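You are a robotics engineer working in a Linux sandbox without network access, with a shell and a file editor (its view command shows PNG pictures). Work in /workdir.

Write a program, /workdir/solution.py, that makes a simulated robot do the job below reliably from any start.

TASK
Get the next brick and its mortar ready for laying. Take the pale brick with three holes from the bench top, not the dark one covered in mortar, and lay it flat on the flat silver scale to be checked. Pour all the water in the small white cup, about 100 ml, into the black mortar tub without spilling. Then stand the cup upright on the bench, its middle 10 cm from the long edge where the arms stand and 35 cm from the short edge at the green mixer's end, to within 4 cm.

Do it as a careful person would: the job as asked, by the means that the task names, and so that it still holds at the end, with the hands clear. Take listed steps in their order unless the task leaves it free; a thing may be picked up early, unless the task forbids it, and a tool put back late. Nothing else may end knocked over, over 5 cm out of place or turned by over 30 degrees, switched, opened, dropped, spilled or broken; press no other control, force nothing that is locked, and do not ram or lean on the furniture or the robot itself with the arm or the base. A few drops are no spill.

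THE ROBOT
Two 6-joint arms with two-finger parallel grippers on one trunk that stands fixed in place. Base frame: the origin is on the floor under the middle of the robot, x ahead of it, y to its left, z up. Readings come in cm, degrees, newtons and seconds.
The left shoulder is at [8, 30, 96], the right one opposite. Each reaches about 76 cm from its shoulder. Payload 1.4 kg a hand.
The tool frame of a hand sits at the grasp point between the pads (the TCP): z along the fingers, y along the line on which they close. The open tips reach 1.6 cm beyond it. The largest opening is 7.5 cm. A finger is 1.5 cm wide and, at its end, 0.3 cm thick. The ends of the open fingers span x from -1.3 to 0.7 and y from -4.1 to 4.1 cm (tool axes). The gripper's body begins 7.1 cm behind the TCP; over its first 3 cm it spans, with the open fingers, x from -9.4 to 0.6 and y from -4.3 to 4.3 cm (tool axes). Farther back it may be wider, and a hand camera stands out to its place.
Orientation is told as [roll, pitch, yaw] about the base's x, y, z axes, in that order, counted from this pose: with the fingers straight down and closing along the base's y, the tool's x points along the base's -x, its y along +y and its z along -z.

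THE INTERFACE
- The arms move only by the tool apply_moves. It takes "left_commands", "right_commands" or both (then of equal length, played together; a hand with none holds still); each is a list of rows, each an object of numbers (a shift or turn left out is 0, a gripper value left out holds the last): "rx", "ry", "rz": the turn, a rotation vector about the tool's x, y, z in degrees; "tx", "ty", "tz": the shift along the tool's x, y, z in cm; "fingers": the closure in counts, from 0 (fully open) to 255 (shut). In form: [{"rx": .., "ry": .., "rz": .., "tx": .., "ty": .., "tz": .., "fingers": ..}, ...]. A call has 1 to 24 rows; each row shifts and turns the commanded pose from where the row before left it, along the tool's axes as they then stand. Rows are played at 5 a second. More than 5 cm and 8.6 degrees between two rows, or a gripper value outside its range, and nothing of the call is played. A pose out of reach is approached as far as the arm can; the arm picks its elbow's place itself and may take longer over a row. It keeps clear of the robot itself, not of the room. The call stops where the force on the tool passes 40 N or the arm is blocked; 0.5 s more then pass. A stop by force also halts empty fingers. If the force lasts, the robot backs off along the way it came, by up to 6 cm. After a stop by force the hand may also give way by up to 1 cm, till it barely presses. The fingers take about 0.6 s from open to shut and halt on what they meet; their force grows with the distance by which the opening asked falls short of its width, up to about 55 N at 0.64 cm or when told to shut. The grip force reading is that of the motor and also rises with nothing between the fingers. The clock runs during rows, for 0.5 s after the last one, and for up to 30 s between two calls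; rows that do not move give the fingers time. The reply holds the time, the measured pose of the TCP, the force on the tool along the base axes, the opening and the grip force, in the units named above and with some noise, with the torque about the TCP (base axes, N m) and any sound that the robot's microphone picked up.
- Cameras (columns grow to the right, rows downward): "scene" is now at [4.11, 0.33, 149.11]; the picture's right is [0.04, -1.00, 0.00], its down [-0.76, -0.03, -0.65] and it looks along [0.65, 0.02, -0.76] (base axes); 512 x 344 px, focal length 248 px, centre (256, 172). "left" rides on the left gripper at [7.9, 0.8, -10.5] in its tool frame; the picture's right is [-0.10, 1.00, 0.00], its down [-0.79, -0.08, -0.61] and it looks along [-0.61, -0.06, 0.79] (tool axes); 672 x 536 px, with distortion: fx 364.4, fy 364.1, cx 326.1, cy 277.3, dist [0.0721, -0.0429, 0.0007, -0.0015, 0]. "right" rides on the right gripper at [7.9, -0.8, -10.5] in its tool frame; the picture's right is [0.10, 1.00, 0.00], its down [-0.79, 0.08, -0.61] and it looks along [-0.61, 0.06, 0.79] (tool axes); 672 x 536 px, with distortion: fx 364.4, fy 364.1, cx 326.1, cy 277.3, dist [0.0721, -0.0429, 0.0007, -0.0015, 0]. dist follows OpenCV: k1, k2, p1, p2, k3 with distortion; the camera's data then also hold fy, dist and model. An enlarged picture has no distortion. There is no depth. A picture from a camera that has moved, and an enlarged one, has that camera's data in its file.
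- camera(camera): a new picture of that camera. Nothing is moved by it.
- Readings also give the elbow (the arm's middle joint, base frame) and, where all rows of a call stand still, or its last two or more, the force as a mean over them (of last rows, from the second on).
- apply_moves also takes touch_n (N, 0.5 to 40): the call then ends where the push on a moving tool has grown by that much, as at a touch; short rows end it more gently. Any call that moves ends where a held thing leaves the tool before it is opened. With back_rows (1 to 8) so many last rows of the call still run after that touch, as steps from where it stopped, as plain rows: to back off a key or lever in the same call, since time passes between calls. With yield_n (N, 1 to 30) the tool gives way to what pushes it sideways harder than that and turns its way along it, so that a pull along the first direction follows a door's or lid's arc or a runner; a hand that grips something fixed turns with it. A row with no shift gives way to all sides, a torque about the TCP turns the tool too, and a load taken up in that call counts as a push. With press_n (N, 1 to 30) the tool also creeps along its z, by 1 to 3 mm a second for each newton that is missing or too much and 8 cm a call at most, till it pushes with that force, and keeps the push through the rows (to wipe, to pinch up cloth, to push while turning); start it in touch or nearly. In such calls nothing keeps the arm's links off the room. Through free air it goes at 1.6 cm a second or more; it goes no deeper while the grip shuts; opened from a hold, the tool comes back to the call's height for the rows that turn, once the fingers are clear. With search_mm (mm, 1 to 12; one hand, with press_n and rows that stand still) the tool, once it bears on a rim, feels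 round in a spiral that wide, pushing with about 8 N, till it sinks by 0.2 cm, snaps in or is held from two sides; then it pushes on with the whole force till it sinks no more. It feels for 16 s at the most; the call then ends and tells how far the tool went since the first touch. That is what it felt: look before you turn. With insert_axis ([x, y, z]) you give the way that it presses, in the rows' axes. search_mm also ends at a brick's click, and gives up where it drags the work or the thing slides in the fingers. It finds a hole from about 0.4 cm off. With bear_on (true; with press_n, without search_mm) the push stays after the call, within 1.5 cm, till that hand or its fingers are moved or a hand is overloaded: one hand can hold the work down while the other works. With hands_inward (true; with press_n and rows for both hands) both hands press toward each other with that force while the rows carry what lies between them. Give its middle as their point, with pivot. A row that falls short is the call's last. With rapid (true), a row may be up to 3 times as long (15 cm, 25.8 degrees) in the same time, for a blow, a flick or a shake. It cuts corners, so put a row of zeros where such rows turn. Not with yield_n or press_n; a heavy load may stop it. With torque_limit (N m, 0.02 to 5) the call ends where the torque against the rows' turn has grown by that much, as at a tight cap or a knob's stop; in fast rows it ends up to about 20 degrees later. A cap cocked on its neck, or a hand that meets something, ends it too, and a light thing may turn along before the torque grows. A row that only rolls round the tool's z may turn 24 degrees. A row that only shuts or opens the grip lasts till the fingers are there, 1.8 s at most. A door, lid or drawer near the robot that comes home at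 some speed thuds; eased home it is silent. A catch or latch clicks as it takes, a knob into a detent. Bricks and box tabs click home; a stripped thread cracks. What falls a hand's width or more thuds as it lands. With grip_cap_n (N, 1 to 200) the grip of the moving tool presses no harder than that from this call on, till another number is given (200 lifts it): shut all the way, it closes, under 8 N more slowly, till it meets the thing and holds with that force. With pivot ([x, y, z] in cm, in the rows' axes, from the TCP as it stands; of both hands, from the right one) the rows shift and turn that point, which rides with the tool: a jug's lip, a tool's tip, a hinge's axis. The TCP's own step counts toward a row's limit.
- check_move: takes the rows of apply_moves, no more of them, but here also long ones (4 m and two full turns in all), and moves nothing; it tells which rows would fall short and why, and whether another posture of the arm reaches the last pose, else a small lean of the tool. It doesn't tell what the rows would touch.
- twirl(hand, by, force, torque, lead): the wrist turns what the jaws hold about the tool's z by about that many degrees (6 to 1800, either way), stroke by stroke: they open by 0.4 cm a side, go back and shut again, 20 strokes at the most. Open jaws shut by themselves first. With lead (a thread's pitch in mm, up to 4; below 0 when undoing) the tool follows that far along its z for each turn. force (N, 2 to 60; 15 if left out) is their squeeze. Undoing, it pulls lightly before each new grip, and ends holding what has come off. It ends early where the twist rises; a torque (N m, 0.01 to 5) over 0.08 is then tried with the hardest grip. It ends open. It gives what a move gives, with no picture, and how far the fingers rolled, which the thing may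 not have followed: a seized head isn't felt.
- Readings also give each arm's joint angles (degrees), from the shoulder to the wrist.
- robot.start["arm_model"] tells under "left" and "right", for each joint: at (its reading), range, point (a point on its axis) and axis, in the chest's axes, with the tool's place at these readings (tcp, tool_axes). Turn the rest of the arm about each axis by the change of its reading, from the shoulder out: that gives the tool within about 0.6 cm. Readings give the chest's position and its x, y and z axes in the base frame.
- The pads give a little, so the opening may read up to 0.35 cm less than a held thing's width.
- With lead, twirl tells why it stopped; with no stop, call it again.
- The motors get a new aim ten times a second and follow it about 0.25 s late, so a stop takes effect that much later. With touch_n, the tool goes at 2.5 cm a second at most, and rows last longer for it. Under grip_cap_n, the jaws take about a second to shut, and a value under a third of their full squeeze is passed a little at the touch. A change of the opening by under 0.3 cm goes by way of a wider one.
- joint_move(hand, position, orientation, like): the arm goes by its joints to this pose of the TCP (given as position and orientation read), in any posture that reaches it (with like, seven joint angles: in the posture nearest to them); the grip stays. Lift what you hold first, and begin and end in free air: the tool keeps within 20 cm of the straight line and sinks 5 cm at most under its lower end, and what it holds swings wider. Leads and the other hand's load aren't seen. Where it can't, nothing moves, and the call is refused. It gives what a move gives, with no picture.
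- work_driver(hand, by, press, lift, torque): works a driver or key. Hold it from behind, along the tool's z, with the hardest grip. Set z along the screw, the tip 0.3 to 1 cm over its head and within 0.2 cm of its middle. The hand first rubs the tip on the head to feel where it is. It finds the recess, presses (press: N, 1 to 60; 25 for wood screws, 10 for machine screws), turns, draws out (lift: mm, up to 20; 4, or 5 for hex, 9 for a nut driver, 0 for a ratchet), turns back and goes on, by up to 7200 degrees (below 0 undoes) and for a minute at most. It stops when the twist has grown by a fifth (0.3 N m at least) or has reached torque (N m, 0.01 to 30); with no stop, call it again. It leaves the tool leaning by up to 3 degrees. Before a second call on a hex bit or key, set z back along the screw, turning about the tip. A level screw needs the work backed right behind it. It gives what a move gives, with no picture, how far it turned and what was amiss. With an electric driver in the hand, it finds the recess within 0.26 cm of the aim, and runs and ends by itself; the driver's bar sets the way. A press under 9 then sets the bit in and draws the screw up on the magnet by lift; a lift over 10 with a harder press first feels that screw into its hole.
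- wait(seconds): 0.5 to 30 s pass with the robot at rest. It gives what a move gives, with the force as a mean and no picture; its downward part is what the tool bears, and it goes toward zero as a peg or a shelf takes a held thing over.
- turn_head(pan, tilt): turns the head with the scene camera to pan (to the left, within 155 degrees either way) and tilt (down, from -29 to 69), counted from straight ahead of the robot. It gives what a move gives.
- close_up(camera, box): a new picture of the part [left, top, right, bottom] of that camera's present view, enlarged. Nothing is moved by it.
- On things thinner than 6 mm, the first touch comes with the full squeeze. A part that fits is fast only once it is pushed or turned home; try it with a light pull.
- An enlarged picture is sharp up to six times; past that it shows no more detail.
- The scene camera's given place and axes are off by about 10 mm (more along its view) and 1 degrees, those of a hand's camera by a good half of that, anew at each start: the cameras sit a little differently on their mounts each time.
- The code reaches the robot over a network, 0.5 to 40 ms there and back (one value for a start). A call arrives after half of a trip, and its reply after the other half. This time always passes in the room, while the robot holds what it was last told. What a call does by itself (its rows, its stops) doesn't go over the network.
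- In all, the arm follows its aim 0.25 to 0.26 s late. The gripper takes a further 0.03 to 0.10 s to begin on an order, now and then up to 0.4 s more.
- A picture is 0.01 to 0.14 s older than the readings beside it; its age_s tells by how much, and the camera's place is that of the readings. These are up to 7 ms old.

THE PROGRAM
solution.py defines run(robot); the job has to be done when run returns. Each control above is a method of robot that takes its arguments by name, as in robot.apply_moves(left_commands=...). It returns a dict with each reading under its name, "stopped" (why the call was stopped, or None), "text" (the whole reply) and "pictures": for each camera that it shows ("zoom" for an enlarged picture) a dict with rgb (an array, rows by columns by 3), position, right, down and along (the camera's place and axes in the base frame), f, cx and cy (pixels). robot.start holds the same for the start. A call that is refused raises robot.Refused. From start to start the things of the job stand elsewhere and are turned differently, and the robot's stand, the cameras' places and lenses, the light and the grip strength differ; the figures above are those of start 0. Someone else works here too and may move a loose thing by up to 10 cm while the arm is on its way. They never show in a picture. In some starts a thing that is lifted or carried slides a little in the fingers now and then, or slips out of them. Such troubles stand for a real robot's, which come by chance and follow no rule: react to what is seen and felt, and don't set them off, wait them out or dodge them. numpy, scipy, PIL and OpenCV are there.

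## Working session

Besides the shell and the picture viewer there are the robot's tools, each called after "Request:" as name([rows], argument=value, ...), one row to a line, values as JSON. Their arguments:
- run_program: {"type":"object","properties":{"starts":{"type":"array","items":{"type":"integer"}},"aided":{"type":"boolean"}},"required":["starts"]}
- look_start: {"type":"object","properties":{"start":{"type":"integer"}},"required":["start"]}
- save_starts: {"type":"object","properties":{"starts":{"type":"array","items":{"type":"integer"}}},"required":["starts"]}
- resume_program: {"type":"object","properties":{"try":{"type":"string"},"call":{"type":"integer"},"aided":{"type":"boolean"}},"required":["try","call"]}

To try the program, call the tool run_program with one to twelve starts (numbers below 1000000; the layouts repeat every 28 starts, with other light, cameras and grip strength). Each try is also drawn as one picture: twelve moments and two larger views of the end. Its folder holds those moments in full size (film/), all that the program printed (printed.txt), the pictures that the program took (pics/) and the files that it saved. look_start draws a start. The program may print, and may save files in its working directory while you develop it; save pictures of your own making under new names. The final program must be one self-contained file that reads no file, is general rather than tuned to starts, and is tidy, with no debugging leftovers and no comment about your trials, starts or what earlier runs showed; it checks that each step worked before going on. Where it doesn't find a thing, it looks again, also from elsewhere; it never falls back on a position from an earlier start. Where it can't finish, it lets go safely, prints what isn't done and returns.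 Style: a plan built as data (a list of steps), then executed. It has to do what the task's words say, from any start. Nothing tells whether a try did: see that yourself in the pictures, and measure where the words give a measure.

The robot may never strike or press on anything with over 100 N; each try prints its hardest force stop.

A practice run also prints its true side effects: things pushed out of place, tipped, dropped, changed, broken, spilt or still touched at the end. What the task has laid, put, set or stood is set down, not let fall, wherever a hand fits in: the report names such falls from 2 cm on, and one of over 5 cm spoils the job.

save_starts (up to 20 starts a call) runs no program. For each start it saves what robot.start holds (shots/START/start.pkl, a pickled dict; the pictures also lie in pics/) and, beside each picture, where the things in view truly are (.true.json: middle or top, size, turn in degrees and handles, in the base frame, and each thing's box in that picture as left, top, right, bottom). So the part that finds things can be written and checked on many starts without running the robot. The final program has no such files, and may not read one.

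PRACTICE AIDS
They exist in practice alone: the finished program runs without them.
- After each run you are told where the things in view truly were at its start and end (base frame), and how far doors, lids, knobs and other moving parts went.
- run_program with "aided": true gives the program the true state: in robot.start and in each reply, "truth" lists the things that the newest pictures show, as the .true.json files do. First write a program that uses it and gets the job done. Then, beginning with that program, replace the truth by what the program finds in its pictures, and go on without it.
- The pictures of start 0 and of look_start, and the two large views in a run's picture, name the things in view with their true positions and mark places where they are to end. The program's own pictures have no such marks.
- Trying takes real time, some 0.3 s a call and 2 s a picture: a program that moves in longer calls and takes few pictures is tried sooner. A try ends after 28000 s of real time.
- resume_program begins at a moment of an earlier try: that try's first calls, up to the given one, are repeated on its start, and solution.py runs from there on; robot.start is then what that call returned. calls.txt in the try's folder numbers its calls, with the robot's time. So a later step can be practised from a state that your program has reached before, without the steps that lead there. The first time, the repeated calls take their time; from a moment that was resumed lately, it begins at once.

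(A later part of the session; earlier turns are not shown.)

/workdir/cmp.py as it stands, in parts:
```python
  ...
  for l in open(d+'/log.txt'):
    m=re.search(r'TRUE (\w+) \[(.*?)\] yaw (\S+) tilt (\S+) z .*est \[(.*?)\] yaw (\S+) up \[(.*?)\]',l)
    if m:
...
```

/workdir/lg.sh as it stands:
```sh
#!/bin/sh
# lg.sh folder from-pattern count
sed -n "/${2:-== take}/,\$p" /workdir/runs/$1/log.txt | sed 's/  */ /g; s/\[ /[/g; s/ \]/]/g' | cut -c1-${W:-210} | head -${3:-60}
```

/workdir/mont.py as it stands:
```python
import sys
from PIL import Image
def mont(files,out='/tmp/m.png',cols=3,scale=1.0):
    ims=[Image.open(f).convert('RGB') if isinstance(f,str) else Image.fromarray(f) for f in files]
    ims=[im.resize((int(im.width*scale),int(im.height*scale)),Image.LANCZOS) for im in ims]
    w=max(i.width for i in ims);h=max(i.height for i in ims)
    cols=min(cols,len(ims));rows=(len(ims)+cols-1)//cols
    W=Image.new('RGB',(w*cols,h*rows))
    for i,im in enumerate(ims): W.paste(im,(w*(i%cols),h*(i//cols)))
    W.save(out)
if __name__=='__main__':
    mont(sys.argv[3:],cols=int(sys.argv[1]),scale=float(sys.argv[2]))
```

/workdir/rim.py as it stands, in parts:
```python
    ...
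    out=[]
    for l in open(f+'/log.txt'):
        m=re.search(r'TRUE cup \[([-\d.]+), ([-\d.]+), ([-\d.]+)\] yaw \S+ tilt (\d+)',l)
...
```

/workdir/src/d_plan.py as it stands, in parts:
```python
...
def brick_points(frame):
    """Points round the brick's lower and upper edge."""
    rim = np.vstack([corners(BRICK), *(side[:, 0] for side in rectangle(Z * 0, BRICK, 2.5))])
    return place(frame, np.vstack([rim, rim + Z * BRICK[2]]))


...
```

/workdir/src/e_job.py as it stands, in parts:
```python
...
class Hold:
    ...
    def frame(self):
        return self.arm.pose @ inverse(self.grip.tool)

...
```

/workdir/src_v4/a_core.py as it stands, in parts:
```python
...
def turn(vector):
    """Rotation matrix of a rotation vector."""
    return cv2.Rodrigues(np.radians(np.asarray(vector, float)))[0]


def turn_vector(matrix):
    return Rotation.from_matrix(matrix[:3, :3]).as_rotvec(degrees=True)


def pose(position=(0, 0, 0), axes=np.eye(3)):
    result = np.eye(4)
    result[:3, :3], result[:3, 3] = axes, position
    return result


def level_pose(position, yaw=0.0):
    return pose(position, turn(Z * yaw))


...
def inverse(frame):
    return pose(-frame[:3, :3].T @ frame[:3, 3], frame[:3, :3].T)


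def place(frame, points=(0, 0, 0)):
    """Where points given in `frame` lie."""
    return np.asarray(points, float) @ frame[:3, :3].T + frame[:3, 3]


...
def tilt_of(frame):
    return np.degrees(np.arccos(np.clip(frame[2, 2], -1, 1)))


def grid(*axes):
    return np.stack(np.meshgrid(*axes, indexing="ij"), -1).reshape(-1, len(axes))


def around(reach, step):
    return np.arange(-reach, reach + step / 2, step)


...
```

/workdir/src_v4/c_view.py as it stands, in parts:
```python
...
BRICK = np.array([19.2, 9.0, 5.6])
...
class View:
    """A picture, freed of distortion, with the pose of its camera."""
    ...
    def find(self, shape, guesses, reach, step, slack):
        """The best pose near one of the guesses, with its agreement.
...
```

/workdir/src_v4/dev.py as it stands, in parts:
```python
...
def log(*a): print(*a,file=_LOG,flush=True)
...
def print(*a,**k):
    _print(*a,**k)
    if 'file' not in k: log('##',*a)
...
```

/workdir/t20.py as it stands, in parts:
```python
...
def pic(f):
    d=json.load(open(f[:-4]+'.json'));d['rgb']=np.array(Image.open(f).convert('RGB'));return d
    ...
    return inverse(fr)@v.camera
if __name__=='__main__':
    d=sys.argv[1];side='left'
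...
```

```bash
cd /workdir && W=170 ./lg.sh 045_start199 "== take" 400 | grep -v "jump" | head -84; ls runs/045_start199/pics | grep png | tr '\n' ' ' | cut -c200-700
```

```text
== take brick right w2.1 [-2.65 0.2 5.1] lean 28.0 roll 0.0 [52.38 -35.31 88.] yaw 48.8 up [0. 0.]
 mv r 38.6 p [49.56 -36.59 100.81] dq [-0.2 -0.5 0.2 0.1 0.1 -0.1] F [-6.6, -0.1, -3.0] gap 7.5 lee 10 
 find h fingers 0.82 [50.1 -37.69 100.27] yaw 138.3 up [20.5 -17.9]
 find h brick 0.72 [53.88 -35.6 88.96] yaw 47.6 up [-5.8 1.3]
 zero [-0.27 2.35 -2.56 4.08 0.87 1.28] [-0.69 0.04 -0.77]
 mv r 43.1 p [49.77 -36.78 95.79] dq [0. 0.7 -0.5 0.6 0.2 0.2] F [8.5, -1.0, 2.8] gap 4.31 lee 27 
 find h brick 0.68 [52.33 -35.35 88.1] yaw 48.9 up [-1.8 0.3]
 track [-2.64 0.77 7.76] lean 27.2 roll -0.5 [-0.15 1.44 -0.6 2.42 0.71 1.13]
 mv r 45.1 p [49.95 -36.94 94.39] dq [0. 0.5 -0.3 0.4 0.2 -0.] F [3.8, -0.5, 1.6] gap 4.31 lee 31 
 mv r 46.6 p [50.2 -37.02 94.05] dq [0.1 -0.3 -0.7 0.9 0.2 -0.2] F [0.9, 0.4, 1.6] gap 4.31 lee 33 
 mv r 48.2 p [50.23 -37.11 92.95] dq [0.2 -0.9 -0.2 0.2 0. -0.2] F [1.5, 0.3, 3.0] gap 4.31 lee 35 
 find h brick 0.71 [52.12 -35.57 87.8] yaw 48.7 up [-2.4 0.4]
 track [-2.29 0.21 5.21] lean 28.7 roll 0.3 [0.3 1.16 -0.25 1.95 0.46 0.77]
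 mv r 50.9 p [50.06 -36.99 92.91] dq [0.1 -0.8 -0.2 0.8 -0.4 -0.1] F [-4.2, 0.1, 1.0] gap 2.16 lee 35 
 held brick [-2.67 0.28 5.13] lean 28.5 roll -0.5 t 50.9 at [52.28 -35.19 87.87] [49]
 mv r 54.6 p [50.65 -36.94 98.1] dq [0.1 4.8 4. 6.4 0.4 0.7] F [-8.1, 0.3, -20.4] gap 2.16 lee 26 
 held brick [-2.68 0.27 5.13] lean 28.1 roll -0.2 t 54.6 at [52.75 -35.15 93.02] [47]
 stays 0.96 seen 1.00
 glance tub True [59.95 6.29 88.] yaw 0.0 up [0. 0.]
 stays 0.96 seen 1.00
 glance scale True [56. -13.74 88.] yaw 0.0 up [0. 0.]
 mv r 57.7 p [54.8 -32.16 104.81] dq [-0.1 0.1 0.1 0.1 -0.3 -0.6] F [-1.5, -0.7, -1.9] gap 0.01 lee 24 
 held brick [-2.68 0.27 5.13] lean 28.1 roll -0.2 t 57.7 at [57.71 -30.03 100.28] 
## lay the pale brick flat on the scale: the brick is not in the hand
== release False [57.71 -30.03 100.28] yaw 58.4 up [-14.5 -0.1]
 mv r 59.2 p [54.76 -32.13 104.88] dq [-0.1 0.1 0.1 0.2 -0.2 -0.5] F [-3.5, -0.6, -2.3] gap 4.22 lee 24 
 mv r 61.3 p [48.03 -31.71 104.58] dq [0.2 0.7 -0.5 0.5 -0.2 -0.3] F [4.7, 1.1, 2.1] gap 4.22 lee 31 
 mv r 64.5 p [22.07 -60.31 103.98] dq [-0.1 0.8 -0.8 0.1 0.3 0.7] F [3.8, -4.6, 4.3] gap 7.5 lee 17 
 stays 0.19 seen 1.00
 find H brick 0.78 [53.17 -33.51 88.46] yaw 47.3 up [0. 0.]
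 glance brick True [53.55 -33.77 88.] yaw 47.2 up [0. 0.]
 stays 0.95 seen 0.96
 glance scale True [55.99 -13.74 88.] yaw 0.1 up [0. 0.]
== take brick right w2.1 [-2.65 0.2 5.1] lean 28.0 roll 0.0 [53.55 -33.77 88.] yaw 47.2 up [0. 0.]
 mv r 70.6 p [50.62 -34.9 100.76] dq [-0.1 -0.9 1. -0.5 0.1 0.3] F [-3.8, -1.1, -1.0] gap 7.5 lee 9 
 find h brick 0.68 [52.82 -32.21 88.85] yaw 51.3 up [-2. -5.3]
 zero [1.66 3.71 -2.05 2.6 -5.54 -2.25] [-0. -0.15 -1.69]
 mv r 74.0 p [50.91 -35.22 95.72] dq [0.4 0.7 -0.3 0.6 -0.5 -0.4] F [5.2, -0.2, 1.8] gap 4.31 lee 24 
 find h brick 0.68 [53.2 -33.82 87.98] yaw 47.8 up [-1.9 -0.7]
 track [-2.34 0.63 7.83] lean 27.3 roll -0.9 [1.25 3.32 -1.15 1.25 -4.6 -1.52]
 mv r 75.8 p [50.87 -35.59 95.99] dq [0.3 0.9 -0.4 0.5 -0.2 -0.4] F [4.4, 0.2, 0.9] gap 4.31 lee 25 
 find h brick 0.68 [53.43 -33.89 87.93] yaw 48.3 up [-2.7 -1.2]
 track [-2.59 0.61 8.2] lean 27.8 roll 0.1 [0.96 2.76 -0.18 0.41 -3.86 -1.04]
 mv r 78.1 p [51.02 -35.9 94.9] dq [0.1 0.1 -0.6 0.7 0. -0.3] F [2.6, 1.1, 1.4] gap 4.31 lee 28 
 mv r 79.9 p [51.26 -35.83 93.83] dq [0. -0.9 -0.3 0.2 0.1 -0.1] F [-2.8, 0.6, 0.8] gap 4.31 lee 31 
 mv r 81.4 p [51.09 -35.77 93.13] dq [0.1 -1.6 -0.4 0.8 0.3 -0.2] F [-7.4, 0.1, -1.4] gap 4.31 lee 31 
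 find h brick 0.71 [53.21 -33.64 87.62] yaw 48.7 up [-2.9 -1.6]
 track [-2.7 0.08 5.66] lean 28.0 roll 0.4 [0.39 2.52 -0.33 0.21 -3.08 -0.52]
 mv r 84.0 p [51.15 -36.01 93.26] dq [0. -1.5 -0.2 0.8 0.5 -0.1] F [-3.1, 2.5, 3.0] gap 2.19 lee 31 
 SLID brick [-2.68 0.14 5.46] lean 27.5 roll 0.3 t 84.0 at [53.36 -33.91 87.99] [51]
 mv r 87.7 p [54.78 -36.28 105.06] dq [-0.2 0.4 0.5 0.3 -0.2 0.2] F [1.1, -0.7, -0.6] gap 0.0 lee 20 
 held brick [-2.68 0.14 5.46] lean 27.5 roll 0.3 t 87.7 at [58.06 -34.5 100.26] 
## lay the pale brick flat on the scale: the brick is not in the hand
== release False [58.06 -34.5 100.26] yaw 48.8 up [-15. 1.2]
 mv r 89.5 p [54.88 -36.29 105.33] dq [-0.2 0.4 0.1 0.3 -0.1 0.] F [-0.7, -0.7, -0.7] gap 4.26 lee 20 
 mv r 91.6 p [47.79 -35.21 105.15] dq [0.3 0.6 -0.4 0.2 -0.3 -0.1] F [7.4, -0.9, 4.6] gap 4.26 lee 28 
 mv r 94.5 p [22.15 -60.32 103.96] dq [0. 0.5 -0.3 -0.5 0.1 0.2] F [2.1, -0.2, 1.0] gap 7.51 lee 16 
 stays 0.12 seen 1.00
 find H brick 0.54 [53.68 -34.26 89.03] yaw 50.0 up [0. 0.]
 glance brick False [53.36 -33.91 87.99] yaw 48.9 up [-3.7 -1.8]
 find H brick 0.33 [35.85 -5.9 88.79] yaw 89.9 up [0. 0.]
 find H brick 0.54 [53.62 -34.21 89.12] yaw 49.9 up [0. 0.]
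 find H brick 0.55 [53.63 -34.22 89.11] yaw 50.0 up [0. 0.]
 find H brick 0.57 [53.63 -34.23 89.07] yaw 50.0 up [0. 0.]
 find H brick 0.40 [72.2 -67.03 87.48] yaw -0.2 up [0. 0.]
 find H brick 0.38 [72. -66.52 87.78] yaw 176.4 up [0. 0.]
 find H brick 0.29 [37.28 7.09 88.48] yaw 76.8 up [0. 0.]
 find H brick 0.26 [36.05 11.68 88.26] yaw 149.3 up [0. 0.]
 find H brick 0.32 [50.56 69.62 89.29] yaw 0.1 up [0. 0.]
## lay the pale brick flat on the scale: cannot see the brick
 stays 0.11 seen 1.00
 find H brick 0.51 [53.64 -34.22 89.11] yaw 49.8 up [0. 0.]
 glance brick False [53.36 -33.91 87.99] yaw 48.9 up [-3.7 -1.8]
 find H brick 0.27 [36.37 -6.05 87.76] yaw 74.9 up [0. 0.]
 find H brick 0.53 [53.6 -34.2 89.15] yaw 50.0 up [0. 0.]
 find H brick 0.52 [53.57 -34.18 89.19] yaw 50.0 up [0. 0.]
 find H brick 0.56 [53.62 -34.21 89.07] yaw 49.9 up [0. 0.]
 find H brick 0.44 [72.11 -66.16 88.22] yaw 175.9 up [0. 0.]
 find H brick 0.39 [71.98 -66.54 87.77] yaw 176.2 up [0. 0.]
 find H brick 0.29 [38.31 3.8 88.46] yaw 65.5 up [0. 0.]
 find H brick 0.25 [66.02 31.48 88.22] yaw 84.7 up [0. 0.]
 find H brick 0.27 [49.89 70.07 88.96] yaw 1.5 up [0. 0.]
## lay the pale brick flat on the scale: cannot see the brick
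 stays 0.12 seen 1.00
0_zoom.png 033_right.png 035_right.png 040_right.png 043_right.png 045_right.png 046_zoom.png 047_zoom.png 055_zoom.png 056_zoom.png 059_right.png 061_right.png 064_right.png 069_right.png 071_right.png 079_zoom.png 080_zoom.png 081_zoom.png 082_zoom.png 085_zoom.png 086_zoom.png 087_zoom.png 090_zoom.png 091_zoom.png 092_zoom.png 095_zoom.png 096_zoom.png 097_zoom.png 098_zoom.png 101_zoom.png 102_zoom.png 103_zoom.png 105_zoom.png 106_zoom.png 108_zoom.png 110_zoom.png 111_zoom.png 112_zoom.png
```

```bash
cd /workdir && P=runs/045_start199/pics; python3 mont.py 3 0.8 $P/055_zoom.png $P/079_zoom.png $P/059_right.png; W=150 ./lg.sh 045_start197 "== take" 600 | grep  "==\|SLID\|##\|!!\|glance" | head -50
```

```text
== take brick right w2.1 [2.65 0.23 5.1] lean 26.0 roll 0.0 [48.19 -48.99 88.] yaw 99.1 up [0. 0.]
 SLID brick [2.72 0.04 6.53] lean 24.2 roll -1.4 t 54.6 at [48.46 -48.87 91.34] [55]
## lay the pale brick flat on the scale: the brick has slid too far in the fingers
== release True [48.54 -49.55 88.3] yaw 98.4 up [-0.8 0.7]
 glance brick True [48.42 -49.56 88.] yaw 98.8 up [0. 0.]
 glance scale True [51.11 -18.24 88.] yaw 0.0 up [0. 0.]
== take brick right w2.1 [2.65 0.23 5.1] lean 26.0 roll 0.0 [48.42 -49.56 88.] yaw 98.8 up [0. 0.]
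 glance tub True [55.07 1.78 88.] yaw 0.0 up [0. 0.]
 glance scale True [51.12 -18.24 88.] yaw 0.0 up [0. 0.]
 SLID brick [2.67 0.16 5.72] lean 24.6 roll -0.2 t 110.8 at [49.68 -30.81 92.23] [62]
 glance scale True [51.11 -18.26 88.] yaw -0.0 up [0. 0.]
== put [51.12 -18.24 89.7] yaw 90.0 up [0. 0.]
== release True [51.47 -18.08 90.35] yaw 90.0 up [0. 0.]
 glance brick True [51.47 -18.83 89.7] yaw 90.6 up [0. 0.]
 glance scale True [51.11 -18.25 88.] yaw -0.1 up [0. 0.]
 glance cup True [36.76 9.09 88.] yaw 0.0 up [0. 0.]
 glance tub True [55.06 1.78 88.] yaw 0.0 up [0. 0.]
== take cup left w6.1 [0. 0. 5.7] lean 60.0 roll 0.0 [36.76 9.09 88.] yaw -54.2 up [0. 0.]
 SLID cup [0.01 -0.06 7.5] lean 54.9 roll -2.4 t 165.2 at [37.11 8.74 97.96] 
 glance tub True [55.08 1.77 88.] yaw 0.0 up [0. 0.]
== way plan_pour Pour(yaw=np.float64(-49.91839479554811), toward=np.float64(-114.91839479554811), aside=array([-1.73, 1. , 0.]))
 glance tub True [55.07 1.78 88.] yaw 0.0 up [0. 0.]
 glance tub True [55.07 1.78 88.] yaw 0.0 up [0. 0.]
== way plan_stand [42.68 19.76 88.] yaw -15.6 up [0. 0.]
== put [42.68 19.76 88.] yaw -15.6 up [0. 0.]
== release True [43.34 19.64 87.87] yaw -15.2 up [-1.8 0.3]
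 glance cup True [43.26 19.46 88.] yaw -15.4 up [0. 0.]
 glance brick True [51.47 -18.83 89.7] yaw 90.5 up [0. 0.]
 glance scale True [51.1 -18.25 88.] yaw -0.0 up [0. 0.]
## All done.
```

View /tmp/m.png

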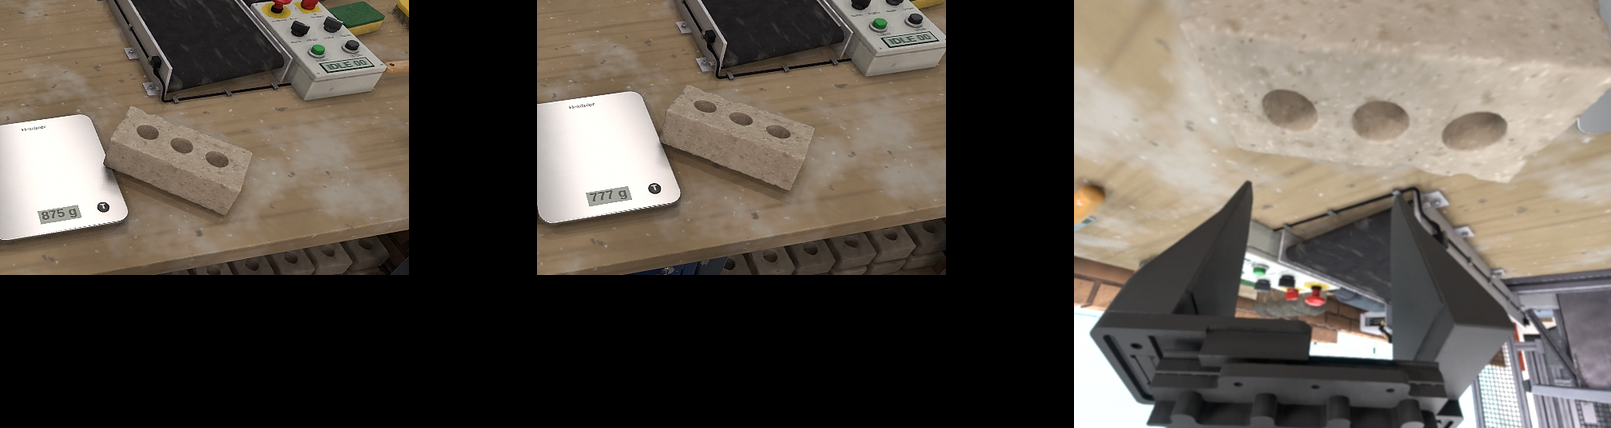

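```bash
cd /workdir && W=150 ./lg.sh 045_start197 "== way plan_pour" 600 | grep -v "stays\|find" | head -42; python3 t20.py runs/045_start197 135 200 | cut -c1-60 | tr '\n' ';'
```

```text
== way plan_pour Pour(yaw=np.float64(-49.91839479554811), toward=np.float64(-114.91839479554811), aside=array([-1.73, 1. , 0.]))
 mv l 173.4 p [46.86 8.96 109.06] dq [0.1 -0.1 0.7 0.6 0. 0.1] F [-5.2, 0.3, -3.6] gap 6.12 lee 27 
 held cup [0.19 -0.02 7.62] lean 51.8 roll -2.7 t 173.4 at [46.69 9.31 101.45] 
 mv l 176.5 p [56.6 9.5 109.21] dq [-0.3 -0.3 0.6 0.8 0.7 -0.] F [-0.2, 0.0, -0.3] gap 6.12 lee 10 
 held cup [0.37 -0.05 7.57] lean 50.2 roll -2.3 t 176.5 at [56.52 9.68 101.63] 
 mv l 180.8 p [56.18 8.77 108.26] dq [0.3 0.6 -0.1 1.2 -0.5 0.3] F [-10.3, 5.4, -6.6] gap 6.12 lee 6 
 held cup [0.58 -0.08 7.43] lean 47.9 roll -1.7 t 180.8 at [57.17 11.96 101.6] 
 glance tub True [55.07 1.78 88.] yaw 0.0 up [0. 0.]
 mv l 184.3 p [55.93 7.81 107.14] dq [0.3 0.3 0.8 0.8 -1.1 0.4] F [3.2, -2.6, 1.3] gap 6.12 lee 8 
 held cup [0.5 -0.04 7.47] lean 49.2 roll -2.5 t 184.3 at [57.52 12.91 101.9] 
 glance tub True [55.07 1.78 88.] yaw 0.0 up [0. 0.]
 mv l 186.7 p [56.27 7.64 107.59] dq [0.1 1.4 0.1 1.3 -0.7 0.6] F [-0.4, 0.6, -3.6] gap 6.12 lee 9 
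 held cup [0.45 -0.04 7.48] lean 49.5 roll -2.5 t 186.7 at [58.03 12.67 102.31] 
 mv l 191.0 p [55.64 6.66 105.68] dq [0.3 1. 0.4 0.5 -1.2 0.5] F [5.5, -3.5, 1.4] gap 6.12 lee 19 
 held cup [0.38 -0.03 7.53] lean 47.2 roll -2.3 t 191.0 at [58.36 12.84 102.32] 
 mv l 196.0 p [54.97 5.46 106.42] dq [0.4 -0.6 -0.2 0.6 -1.2 0.4] F [0.6, -0.9, 1.7] gap 6.14 lee 24 
 held cup [0.48 -0.03 7.48] lean 46.1 roll -2.5 t 196.0 at [57.91 12.34 105.95] 
 mv l 201.4 p [54.19 3.6 107.58] dq [0.2 -0.6 -0.6 -2. -0. -0.] F [5.8, -5.4, 0.9] gap 6.11 lee 4 
 held cup [0.3 -0.06 7.59] lean 47.5 roll -2.1 t 201.4 at [56.71 10.19 110.39] 
 mv l 204.3 p [54.18 3.61 107.55] dq [0.2 -0.5 -0.6 -2. 0.1 0.] F [3.0, -1.5, 1.7] gap 6.11 lee 4 
 mv l 209.4 p [56.61 9.45 109.1] dq [-0.2 -1. 1.7 -0.8 0.5 -0.] F [8.8, -1.1, 4.6] gap 6.11 lee 5 
 held cup [0.29 -0.04 7.58] lean 47.6 roll -2.1 t 209.4 at [56.65 9.53 101.52] 
== way plan_stand [42.68 19.76 88.] yaw -15.6 up [0. 0.]
== put [42.68 19.76 88.] yaw -15.6 up [0. 0.]
 mv l 212.3 p [52.11 12.62 107.25] dq [-0.1 0.8 1.6 0.4 -0.4 -0.5] F [-3.0, 1.0, -4.6] gap 6.11 lee 22 
 held cup [0.28 -0.03 7.58] lean 47.6 roll -2.1 t 212.3 at [51.55 12.88 99.68] 
 mv l 214.8 p [52.56 12.79 109.75] dq [-0.1 0.8 0.4 0.1 0.1 -0.1] F [2.4, -0.7, 0.9] gap 6.11 lee 23 
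 held cup [0.27 -0.04 7.58] lean 47.6 roll -2.0 t 214.8 at [52.55 12.94 102.16] 
 mv l 217.2 p [52.29 12.76 109.32] dq [-0.1 0.5 0.1 -0.2 0.4 0.2] F [7.0, -0.9, 3.8] gap 6.11 lee 23 
 held cup [0.37 -0.05 7.54] lean 46.7 roll -2.0 t 217.2 at [52.21 12.92 101.78] 
 mv l 219.7 p [47.55 16.04 108.85] dq [-0.2 0.7 -0.2 0.3 -0. -0.1] F [7.0, -2.2, 3.6] gap 6.11 lee 27 
 held cup [0.3 -0.04 7.58] lean 47.5 roll -2.1 t 219.7 at [47.18 16.28 101.28] 
 mv l 222.3 p [42.87 19.59 108.97] dq [-0.2 0.4 0. 0.1 -0.3 -0.4] F [4.4, -0.1, 4.8] gap 6.11 lee 30 
 held cup [0.42 -0.03 7.52] lean 46.7 roll -2.3 t 222.3 at [42.63 19.73 101.44] 
 mv l 226.1 p [43.03 19.62 97.78] dq [-0.3 -0.5 -0.1 0.2 0. -0.1] F [-0.1, -0.1, 1.0] gap 6.11 lee 48 
 held cup [0.36 -0.02 7.54] lean 47.1 roll -2.5 t 226.1 at [42.74 19.73 90.23] 
 mv l 228.2 p [42.98 19.68 97.2] dq [-0.2 -0.5 0.1 0.2 0.1 -0.1] F [0.4, 0.5, 1.0] gap 6.11 lee 47 
 mv l 229.5 p [43.04 19.69 96.79] dq [-0.2 -0.5 -0.1 0.3 -0.1 -0.1] F [0.6, 0.2, 3.0] gap 6.11 lee 46 
 mv l 230.8 p [43.08 19.64 96.33] dq [-0.3 -0.5 -0.1 0.2 0.1 -0.1] F [2.6, -1.0, 3.1] gap 6.11 lee 45 
 mv l 232.2 p [43.08 19.7 95.77] dq [-0.2 -0.4 -0.1 0.2 0. -0.1] F [0.2, -0.4, 1.9] gap 6.11 lee 44 
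 mv l 233.5 p [43.16 19.63 95.46] dq [-0.2 -0.6 -0.2 0. -0.1 -0.1] F [1.1, -0.3, 2.3] gap 6.11 lee 43 
 mv l 234.8 p [43.45 19.57 95.42] dq [-0.2 -0.8 -0.5 -0.5 0.1 -0.1] F [0.0, -0.2, 3.9] gap 6.11 lee 42 
136 0.80 [-2.34 -0.01  7.12] lean 63.5 roll -0.6 tcp [35.92 ;141 0.85 [ 0.08 -0.14  5.51] lean 62.0 roll -0.2 tcp [37.37 ;143 0.84 [ 0.18 -0.04  5.55] lean 61.8 roll -0.4 tcp [37.42 ;146 0.87 [ 0.   -0.07  7.51] lean 55.1 roll -2.4 tcp [ 37.46;148 0.84 [ 0.41 -0.07  7.54] lean 49.8 roll -2.4 tcp [ 37.61;150 0.86 [ 0.22 -0.08  7.6 ] lean 51.5 roll -2.3 tcp [ 37.67;153 0.86 [ 0.38 -0.03  7.57] lean 50.5 roll -2.6 tcp [ 47.81;156 0.82 [-0.12  0.08  7.68] lean 54.0 roll -3.4 tcp [ 57.55;158 0.79 [ 0.49 -0.08  7.47] lean 48.9 roll -2.0 tcp [ 57.01;161 0.87 [ 0.35 -0.03  7.53] lean 50.7 roll -2.7 tcp [ 56.67;165 0.85 [ 0.43 -0.04  7.49] lean 49.8 roll -2.6 tcp [ 57.04;167 0.86 [ 0.38 -0.03  7.53] lean 47.3 roll -2.4 tcp [ 56.27;169 0.87 [ 0.49 -0.03  7.47] lean 46.1 roll -2.6 tcp [ 55.49;172 0.87 [ 0.31 -0.06  7.59] lean 47.6 roll -2.2 tcp [ 54.61;175 0.87 [ 0.29 -0.05  7.59] lean 47.7 roll -2.1 tcp [ 57.54;178 0.88 [ 0.29 -0.03  7.58] lean 47.6 roll -2.1 tcp [ 53.01;180 0.88 [ 0.28 -0.04  7.58] lean 47.7 roll -2.1 tcp [ 53.52;182 0.89 [ 0.32 -0.05  7.56] lean 47.3 roll -2.0 tcp [ 53.23;184 0.88 [ 0.17 -0.04  7.64] lean 48.7 roll -2.2 tcp [ 48.48;186 0.71 [ 0.61 -0.02  7.44] lean 45.3 roll -2.5 tcp [ 43.78;189 0.84 [ 0.41 -0.02  7.53] lean 46.8 roll -2.5 tcp [43.6  ;
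```

View /tmp/m.png

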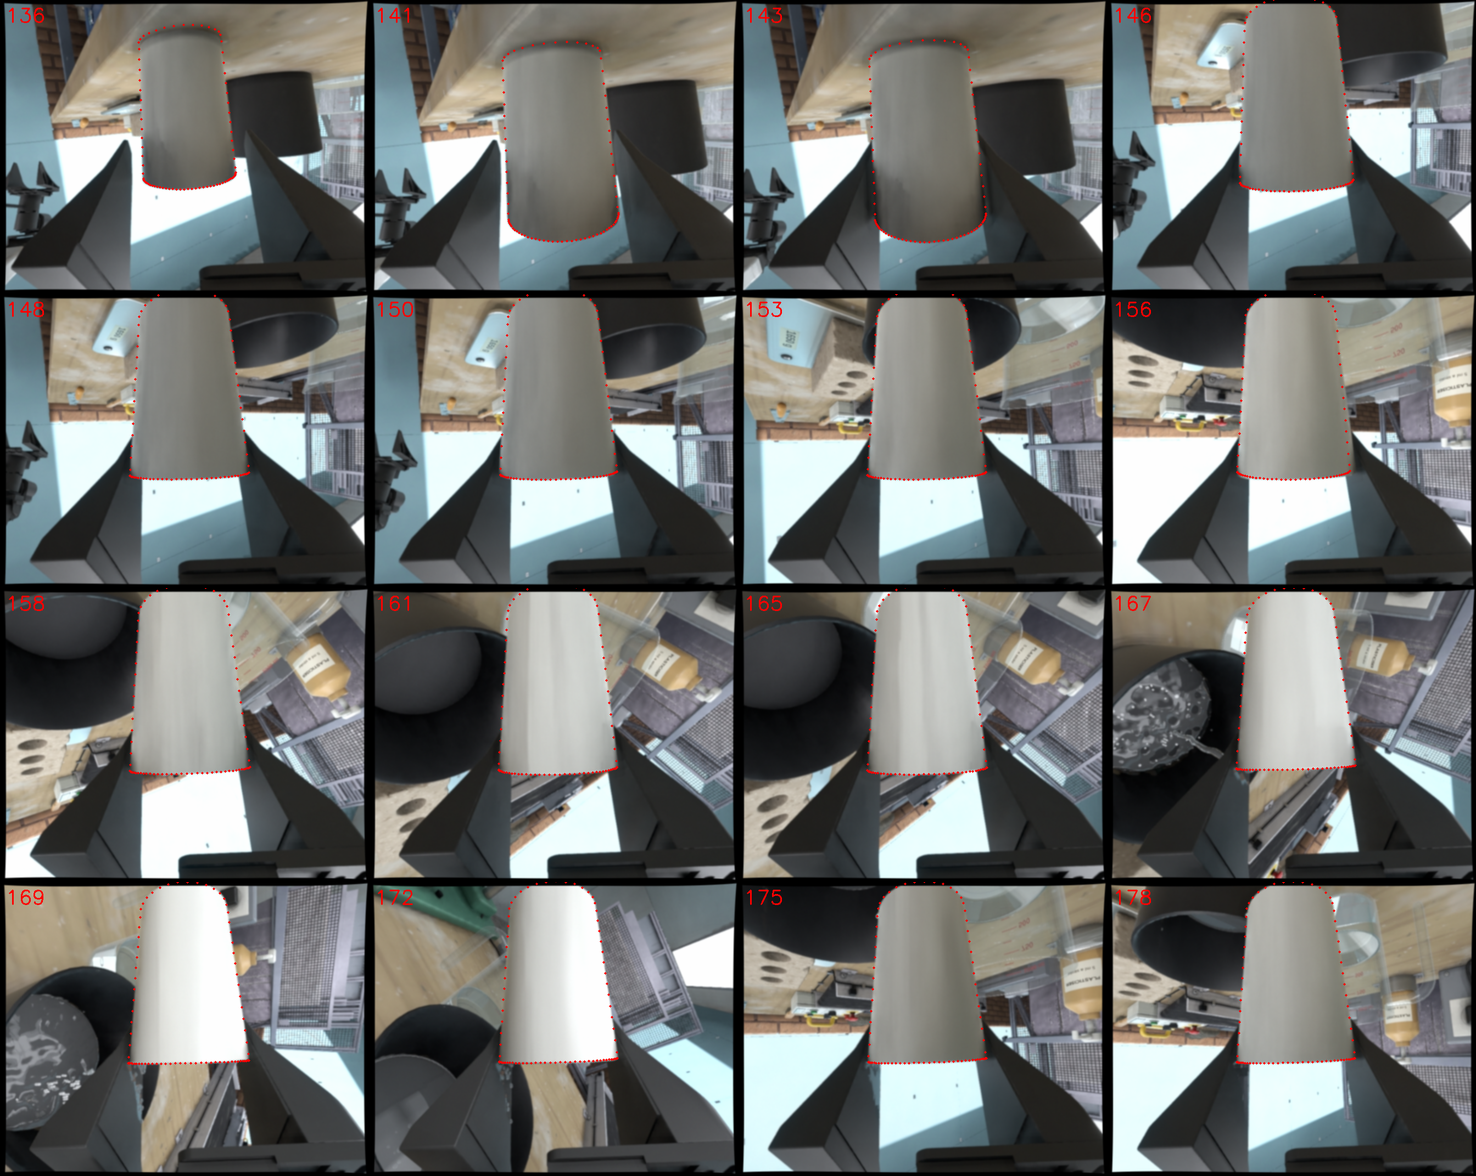

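```bash
cd /workdir && grep -n " 191.0 s\| 186.7 s\| 196.0 s" runs/045_start197/calls.txt; cat > solution.py <<'E'
def run(robot):
    r=robot.camera(camera="left")
    for t in r.get('truth',[]):
        if t['name'] in('dosing cup','mortar tub'): print(t)
E
cat > t22.py <<'E'
from t20 import *
import re,time
def view_of(d,n):
    v=View(pic(f'{d}/pics/{n}_zoom.png'))
    l=[l for l in open(d+'/log.txt') if l.startswith('calib')][0]
    a,b=[np.array(x.split(),float) for x in re.findall(r'\[(.*?)\]',l)]
    v.camera=v.camera@pose(a,turn(b));return v
def level(v,mid):
    gs=[level_pose((*mid,88),y) for y in range(0,180,10)]
    return v.find(brick_outline,gs,(13,13,0),.7,(2,2,1.5,0,0,10))
def tilted(v,frame):
    top=pose(Z*BRICK[2])
    gs=[frame@top@pose(axes=turn(s))@inverse(top) for s in sorted(grid(around(18,6),around(8,4),around(4,4)),key=length)]
    return v.find(brick_outline,gs,(1,1,1),.5,(1,1,1,4,4,3))
if __name__=='__main__':
    cases=[('runs/045_start199','055',(53,-34)),('runs/045_start199','079',(53,-34))]
    for d in sorted(glob.glob('runs/045_*')):
        l=[l for l in open(d+'/log.txt') if l.startswith('== take brick')][0]
        mid=np.array(re.findall(r'\[(.*?)\]',l)[1].split(),float)[:2]
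        fs=sorted(glob.glob(d+'/pics/*.png'));i=[k for k,f in enumerate(fs) if k>3 and 'zoom' not in f][0]
        cases.append((d,fs[i-2].split('/')[-1][:3],mid))
    for d,n,mid in cases:
        v=view_of(d,n);f,s=level(v,mid);t=time.time();g,s2=tilted(v,f)
        print(d[-3:],n,'%.2f'%s,place(f),'| %.2f'%s2,place(g,Z*2.8),turn_vector(inverse(f)@g),'tilt %.1f low %.1f'%(tilt_of(g),brick_points(g)[:,2].min()),'%.1fs'%(time.time()-t))
E
python3 t22.py
```

```text
138:138 186.7 s apply_moves
139:139 186.7 s camera
140:140 191.0 s apply_moves
141:141 191.0 s camera
142:142 196.0 s apply_moves
143:143 196.0 s camera
199 055 0.78 [ 53.18 -33.52  88.45] | 0.84 [ 52.52 -32.94  91.88] [ 3.81 -1.97  1.86] tilt 4.3 low 88.5 1.1s
199 079 0.54 [ 53.69 -34.28  89.01] | 0.81 [ 53.04 -33.76  91.84] [12.99  0.3  -0.28] tilt 13.0 low 88.0 1.0s
196 029 0.86 [ 58.89 -31.68  88.01] | 0.87 [ 59.18 -31.81  90.57] [-0.93  0.38 -0.23] tilt 1.0 low 87.6 1.1s
197 030 0.86 [ 48.16 -48.96  88.03] | 0.86 [ 48.33 -49.12  90.66] [-0.67  0.26 -0.16] tilt 0.7 low 87.8 1.0s
198 031 0.84 [ 45.96 -54.17  88.03] | 0.84 [ 46.   -54.22  90.78] [-0.07  0.12 -0.1 ] tilt 0.1 low 88.0 1.1s
199 029 0.84 [ 52.42 -35.35  87.95] | 0.85 [ 52.13 -35.15  91.06] [ 0.37  0.4  -0.46] tilt 0.5 low 88.2 1.1s
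200 031 0.84 [ 55.87 -40.83  88.09] | 0.84 [ 56.63 -41.4   90.12] [-0.71  0.76 -0.12] tilt 1.0 low 87.1 1.1s
201 029 0.87 [ 45.54 -30.25  87.99] | 0.88 [ 45.59 -30.3   90.7 ] [ 0.44  0.37 -0.19] tilt 0.6 low 87.8 1.2s
202 029 0.88 [ 51.42 -31.87  88.  ] | 0.89 [ 51.04 -31.65  91.23] [ 0.21 -0.41 -0.14] tilt 0.5 low 88.3 1.2s
203 031 0.83 [ 56.3  -50.24  88.04] | 0.83 [ 56.38 -50.33  90.74] [ 0.14  0.2  -0.17] tilt 0.2 low 87.9 1.2s
204 031 0.88 [ 47.06 -46.58  88.01] | 0.89 [ 47.08 -46.62  90.76] [ 0.28  0.26 -0.17] tilt 0.4 low 87.9 1.1s
205 030 0.86 [ 57.94 -41.56  88.16] | 0.86 [ 57.93 -41.55  90.97] [-0.12 -0.06  0.07] tilt 0.1 low 88.1 1.1s
206 029 0.86 [ 45.91 -33.34  87.94] | 0.86 [ 45.96 -33.37  90.68] [ 0.08 -0.34  0.26] tilt 0.4 low 87.8 1.1s
207 029 0.83 [ 47.91 -31.4   87.93] | 0.83 [ 48.33 -31.69  90.23] [-0.59 -0.75  0.56] tilt 1.0 low 87.3 1.2s
```

Request:
resume_program(try="045_start197", call=140, aided=true)

```text
start 197: the program ran to its end; ended at 191 s after 1 calls; force stops 0; side effects: dosing cup tipped; dosing cup is still touched; picture: runs/046_start197/film.png
truly, at the start (base frame, cm): chipped brick middle [48.1, -49.0, 90.8], turned 99.0 degrees; kitchen scale middle [51.0, -18.2, 88.9], turned -90.0 degrees; dosing cup middle [36.6, 9.1, 92.3], turned 44.0 degrees; mortar tub middle [55.0, 1.8, 92.8], turned -90.0 degrees; bench front strip top [45.5, -28.0, 88.0], turned -90.0 degrees; gauging trowel middle [43.0, -80.5, 90.8], turned -90.0 degrees; top tool chest drawer middle [50.2, 11.5, 64.6], slid to 0.0 (shut 0.0, open 37.5); belt direction switch middle [71.7, -60.6, 94.4], turned to -35.0 degrees (shut -35.0, open 35.0); measuring jug middle [68.0, 9.8, 95.2], turned 90.0 degrees; belt speed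 switch middle [71.7, -67.2, 94.4], turned to -35.0 degrees (shut -35.0, open 35.0)
truly, at the end (base frame, cm): chipped brick middle [51.3, -18.8, 92.6], turned 90.0 degrees; kitchen scale middle [51.0, -18.2, 88.9], turned -90.0 degrees; dosing cup middle [56.2, 8.8, 103.4], turned 39.0 degrees; mortar tub middle [55.0, 1.8, 92.8], turned -90.0 degrees; bench front strip top [45.5, -28.0, 88.0], turned -90.0 degrees; measuring jug middle [68.0, 9.8, 95.2], turned 90.0 degrees; gauging trowel middle [43.0, -80.5, 90.8], turned -90.0 degrees; mixer switch middle [66.6, 41.0, 115.7], turned to -60.0 degrees (shut -60.0, open 60.0); mixer paddle middle [74.0, 41.0, 97.7], turned to -0.0 degrees (shut 0.0, open 360.0); top tool chest drawer middle [50.2, 11.5, 64.6], slid to 0.0 (shut 0.0, open 37.5); mixing bowl middle [74.0, 41.0, 96.5], turned -90.0 degrees; plasticiser pump middle [97.8, 9.0, 108.5], slid to -0.0 (shut 0.0, open 1.3); belt start button middle [65.4, -60.6, 94.3], slid to -0.0 (shut 0.0, open 0.4); belt stop button middle [65.4, -67.2, 94.3], slid to -0.0 (shut 0.0, open 0.4)
truly, parts that move: top tool chest drawer slides from 0 (shut) to 375 (open) mm: 0 at the start, 0 to 0 on the way, 0 at the end; belt direction switch turns from -35 (shut) to 35 (open) degrees: -35 at the start, -35 to -35 on the way, -35 at the end; belt speed switch turns from -35 (shut) to 35 (open) degrees: -35 at the start, -35 to -35 on the way, -35 at the end; mixer switch turns from -60 (shut) to 60 (open) degrees: -60 at the start, -60 to -60 on the way, -60 at the end; emergency stop slides from 0 (shut) to 7 (open) mm: 0 at the start, 0 to 0 on the way, 0 at the end; feed power switch turns from 0 (shut) to 90 (open) degrees: 90 at the start, 90 to 90 on the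 way, 90 at the end; second tool chest drawer slides from 0 (shut) to 375 (open) mm: 0 at the start, 0 to 0 on the way, 0 at the end; mixer paddle turns from 0 (shut) to 360 (open) degrees: -0 at the start, -0 to -0 on the way, -0 at the end
{'name': 'dosing cup', 'centre': [56.2, 8.8, 103.4], 'size': [6.6, 6.4, 8.5], 'yaw': 39.0, 'tilt': 62, 'foot_top_z': [97.9, 108.8]}
{'name': 'mortar tub', 'centre': [55.0, 1.8, 92.8], 'size': [16.4, 16.0, 9.5], 'yaw': -90.0, 'tilt': 0, 'foot_top_z': [88.0, 97.5]}
```

```bash
cd /workdir && ls x*.py; grep -ln "scale" x*.py | while read f; do echo "--- $f"; head -14 $f | cut -c1-170; done | head -70
```

```text
x20.py
x21.py
x_drag.py
x_edge.py
x_scale.py
--- x_edge.py

_oldplaces=brick_places
def brick_places(things):
    if _J.get('edge'): return _oldplaces(things)
    c=place(things['scale'])
    k=int(abs(c[1]))%3
    off,yaw=[((2,-12.5),90),((2,-11.3),20),((3,-13.5),60)][k]
    return [(0,level_pose(c+(*off,1.7),yaw))]
_wrap(Job,'put',lambda s,r,spot:_J.update(edge=1))
PLAN=PLAN[:2]
--- x_scale.py

_once=[1]
_oldloc=Eyes.locate
def _loc(s,*names):
    _oldloc(s,*names)
    if names==('scale',) and _once:
        _once.pop();s.things['scale']=shifted(s.things['scale'],(1,-6,0));log('== FAKE scale')
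    if names==('cup','tub') and not _J.get('c'):
        _J['c']=1;s.things['cup']=shifted(s.things['cup'],(-1,6,0));log('== FAKE cup')
Eyes.locate=_loc
```

```bash
cd /workdir && sed -n 142,176p runs/045_start197/calls.txt | tr '\n' ';'; W=130 ./lg.sh 045_start197 "== release True \[43" 12
```

```text
142 196.0 s apply_moves;143 196.0 s camera;144 201.4 s apply_moves;145 201.4 s camera;146 204.3 s apply_moves;147 209.4 s apply_moves;148 209.5 s camera;149 212.3 s apply_moves;150 212.3 s camera;151 214.8 s apply_moves;152 214.8 s camera;153 217.2 s apply_moves;154 217.2 s camera;155 219.7 s apply_moves;156 219.7 s camera;157 222.3 s apply_moves;158 222.3 s camera;159 226.1 s apply_moves;160 226.1 s camera;161 228.2 s apply_moves;162 229.5 s apply_moves;163 230.8 s apply_moves;164 232.2 s apply_moves;165 233.5 s apply_moves;166 234.8 s apply_moves;167 236.2 s apply_moves;168 237.5 s apply_moves;169 239.0 s apply_moves;170 241.3 s apply_moves;171 242.9 s apply_moves;172 246.2 s apply_moves;173 246.9 s joint_move;174 246.9 s close_up;175 247.1 s close_up;176 247.2 s close_up;== release True [43.34 19.64 87.87] yaw -15.2 up [-1.8 0.3]
 mv l 236.2 p [43.46 19.52 95.47] dq [0.1 0. -0.1 0.1 -0.3 -0.1] F [-2.6, 0.6, -1.7] gap 6.11 lee 43 
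 mv l 237.5 p [43.43 19.49 95.44] dq [-0.1 -0. 0.1 -0. 0.1 0.] F [-1.0, -0.9, -0.3] gap 6.11 lee 43 
 mv l 239.0 p [43.44 19.49 95.45] dq [-0.1 -0. 0.1 -0. 0. 0.] F [-2.1, 0.6, 0.4] gap 7.52 lee 43 
 mv l 241.3 p [39.4 20.7 99.16] dq [-0.2 0.8 -0. -0.7 0.3 0.2] F [1.5, -1.9, 0.1] gap 7.52 lee 42 
 mv l 242.9 p [39.42 20.75 101.97] dq [0.3 -0.4 0.7 -0.8 -0.4 0.3] F [-2.8, 1.6, -2.4] gap 7.52 lee 36 
 mv l 246.2 p [22.11 59.77 103.97] dq [-0.3 -0.9 1.2 -0.9 0.1 0.6] F [-0.9, -2.3, -1.2] gap 7.52 lee 16 
 jump l 246.9 p [21.99 59.36 104.55] dq [-0.2 0.5 0.4 -0.4 0.3 0.1] F [3.3, 2.6, -0.4] gap 7.52 lee 15 
 stays 0.85 seen 1.00
 glance cup True [43.26 19.46 88.] yaw -15.4 up [0. 0.]
 stays 0.85 seen 1.00
 glance brick True [51.47 -18.83 89.7] yaw 90.5 up [0. 0.]
```

Request:
resume_program(try="045_start197", call=146, aided=true)

```text
start 197: the program ran to its end; ended at 204 s after 1 calls; force stops 0; side effects: dosing cup tipped; dosing cup is still touched; mortar tub is still touched; picture: runs/047_start197/film.png
truly, at the start (base frame, cm): chipped brick middle [48.1, -49.0, 90.8], turned 99.0 degrees; kitchen scale middle [51.0, -18.2, 88.9], turned -90.0 degrees; dosing cup middle [36.6, 9.1, 92.3], turned 44.0 degrees; mortar tub middle [55.0, 1.8, 92.8], turned -90.0 degrees; bench front strip top [45.5, -28.0, 88.0], turned -90.0 degrees; gauging trowel middle [43.0, -80.5, 90.8], turned -90.0 degrees; top tool chest drawer middle [50.2, 11.5, 64.6], slid to 0.0 (shut 0.0, open 37.5); belt direction switch middle [71.7, -60.6, 94.4], turned to -35.0 degrees (shut -35.0, open 35.0); measuring jug middle [68.0, 9.8, 95.2], turned 90.0 degrees; belt speed switch middle [71.7, -67.2, 94.4], turned to -35.0 degrees (shut -35.0, open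 35.0)
truly, at the end (base frame, cm): chipped brick middle [51.3, -18.8, 92.6], turned 90.0 degrees; kitchen scale middle [51.0, -18.2, 88.9], turned -90.0 degrees; dosing cup middle [53.3, 6.4, 107.6], turned -87.0 degrees; mortar tub middle [55.0, 1.8, 92.8], turned -90.0 degrees; bench front strip top [45.5, -28.0, 88.0], turned -90.0 degrees; measuring jug middle [68.0, 9.8, 95.2], turned 90.0 degrees; gauging trowel middle [43.0, -80.5, 90.8], turned -90.0 degrees; mixer switch middle [66.6, 41.0, 115.7], turned to -60.0 degrees (shut -60.0, open 60.0); top tool chest drawer middle [50.2, 11.5, 64.6], slid to 0.0 (shut 0.0, open 37.5); belt start button middle [65.4, -60.6, 94.3], slid to -0.0 (shut 0.0, open 0.4); mixer paddle middle [74.0, 41.0, 97.7], turned to -0.0 degrees (shut 0.0, open 360.0); mixing bowl middle [74.0, 41.0, 96.5], turned -90.0 degrees; belt stop button middle [65.4, -67.2, 94.3], slid to -0.0 (shut 0.0, open 0.4)
truly, parts that move: top tool chest drawer slides from 0 (shut) to 375 (open) mm: 0 at the start, 0 to 0 on the way, 0 at the end; belt direction switch turns from -35 (shut) to 35 (open) degrees: -35 at the start, -35 to -35 on the way, -35 at the end; belt speed switch turns from -35 (shut) to 35 (open) degrees: -35 at the start, -35 to -35 on the way, -35 at the end; mixer switch turns from -60 (shut) to 60 (open) degrees: -60 at the start, -60 to -60 on the way, -60 at the end; mixer paddle turns from 0 (shut) to 360 (open) degrees: -0 at the start, -0 to -0 on the way, -0 at the end; plasticiser pump slides from 0 (shut) to 13 (open) mm: -0 at the start, -0 to -0 on the way, -0 at the end; belt start button slides from 0 (shut) to 4 (open) mm: -0 at the start, -0 to -0 on the way, -0 at the end; belt stop button slides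 from 0 (shut) to 4 (open) mm: -0 at the start, -0 to -0 on the way, -0 at the end
{'name': 'dosing cup', 'centre': [53.3, 6.4, 107.6], 'size': [6.6, 6.4, 8.5], 'yaw': -87.0, 'tilt': 111, 'foot_top_z': [102.7, 112.6]}
{'name': 'mortar tub', 'centre': [55.0, 1.8, 92.8], 'size': [16.4, 16.0, 9.5], 'yaw': -90.0, 'tilt': 0, 'foot_top_z': [88.0, 97.5]}
```

Request:
resume_program(try="045_start197", call=155, aided=true)

```text
start 197: the program ran to its end; ended at 220 s after 1 calls; force stops 0; side effects: dosing cup is still touched; picture: runs/048_start197/film.png
truly, at the start (base frame, cm): chipped brick middle [48.1, -49.0, 90.8], turned 99.0 degrees; kitchen scale middle [51.0, -18.2, 88.9], turned -90.0 degrees; dosing cup middle [36.6, 9.1, 92.3], turned 44.0 degrees; mortar tub middle [55.0, 1.8, 92.8], turned -90.0 degrees; bench front strip top [45.5, -28.0, 88.0], turned -90.0 degrees; gauging trowel middle [43.0, -80.5, 90.8], turned -90.0 degrees; top tool chest drawer middle [50.2, 11.5, 64.6], slid to 0.0 (shut 0.0, open 37.5); belt direction switch middle [71.7, -60.6, 94.4], turned to -35.0 degrees (shut -35.0, open 35.0); measuring jug middle [68.0, 9.8, 95.2], turned 90.0 degrees; belt speed switch middle [71.7, -67.2, 94.4], turned to -35.0 degrees (shut -35.0, open 35.0)
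truly, at the end (base frame, cm): chipped brick middle [51.3, -18.8, 92.6], turned 90.0 degrees; kitchen scale middle [51.0, -18.2, 88.9], turned -90.0 degrees; dosing cup middle [47.4, 16.0, 105.5], turned 75.0 degrees; mortar tub middle [54.7, 1.5, 92.8], turned -87.0 degrees; bench front strip top [45.5, -28.0, 88.0], turned -90.0 degrees; measuring jug middle [68.0, 9.8, 95.2], turned 90.0 degrees; gauging trowel middle [43.0, -80.5, 90.8], turned -90.0 degrees; mixer switch middle [66.6, 41.0, 115.7], turned to -60.0 degrees (shut -60.0, open 60.0); mixing bowl middle [74.0, 41.0, 96.5], turned -90.0 degrees; belt start button middle [65.4, -60.6, 94.3], slid to -0.0 (shut 0.0, open 0.4); mixer head middle [82.5, 41.0, 118.0], slid to 0.0 (shut 0.0, open 17.0); top tool chest drawer middle [50.2, 11.5, 64.6], slid to 0.0 (shut 0.0, open 37.5); belt stop button middle [65.4, -67.2, 94.3], slid to -0.0 (shut 0.0, open 0.4)
truly, parts that move: top tool chest drawer slides from 0 (shut) to 375 (open) mm: 0 at the start, 0 to 0 on the way, 0 at the end; belt direction switch turns from -35 (shut) to 35 (open) degrees: -35 at the start, -35 to -35 on the way, -35 at the end; belt speed switch turns from -35 (shut) to 35 (open) degrees: -35 at the start, -35 to -35 on the way, -35 at the end; mixer switch turns from -60 (shut) to 60 (open) degrees: -60 at the start, -60 to -60 on the way, -60 at the end; belt start button slides from 0 (shut) to 4 (open) mm: -0 at the start, -0 to -0 on the way, -0 at the end; mixer paddle turns from 0 (shut) to 360 (open) degrees: -0 at the start, -0 to -0 on the way, -0 at the end; belt stop button slides from 0 (shut) to 4 (open) mm: -0 at the start, -0 to -0 on the way, -0 at the end; plasticiser pump slides from 0 (shut) to 13 (open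) mm: -0 at the start, -0 to -0 on the way, -0 at the end
{'name': 'dosing cup', 'centre': [47.4, 16.0, 105.5], 'size': [6.6, 6.4, 8.5], 'yaw': 75.0, 'tilt': 3, 'foot_top_z': [101.0, 109.9]}
{'name': 'mortar tub', 'centre': [54.7, 1.5, 92.8], 'size': [16.4, 16.0, 9.5], 'yaw': -87.0, 'tilt': 0, 'foot_top_z': [88.0, 97.5]}
```

```bash
cd /workdir && cat > solution.py <<'E'
import pickle
def run(robot):
    print([ (k,v) for k,v in robot.start.items() if k.startswith('left_')])
    robot.close_up(camera="scene",box=[130,90,280,210])
    robot.camera(camera="right")
    r=robot.joint_move(hand="right",position=[36,-34,102],orientation=[0,-55,65])
    robot.camera(camera="right")
E
```

```text
(no output)
```

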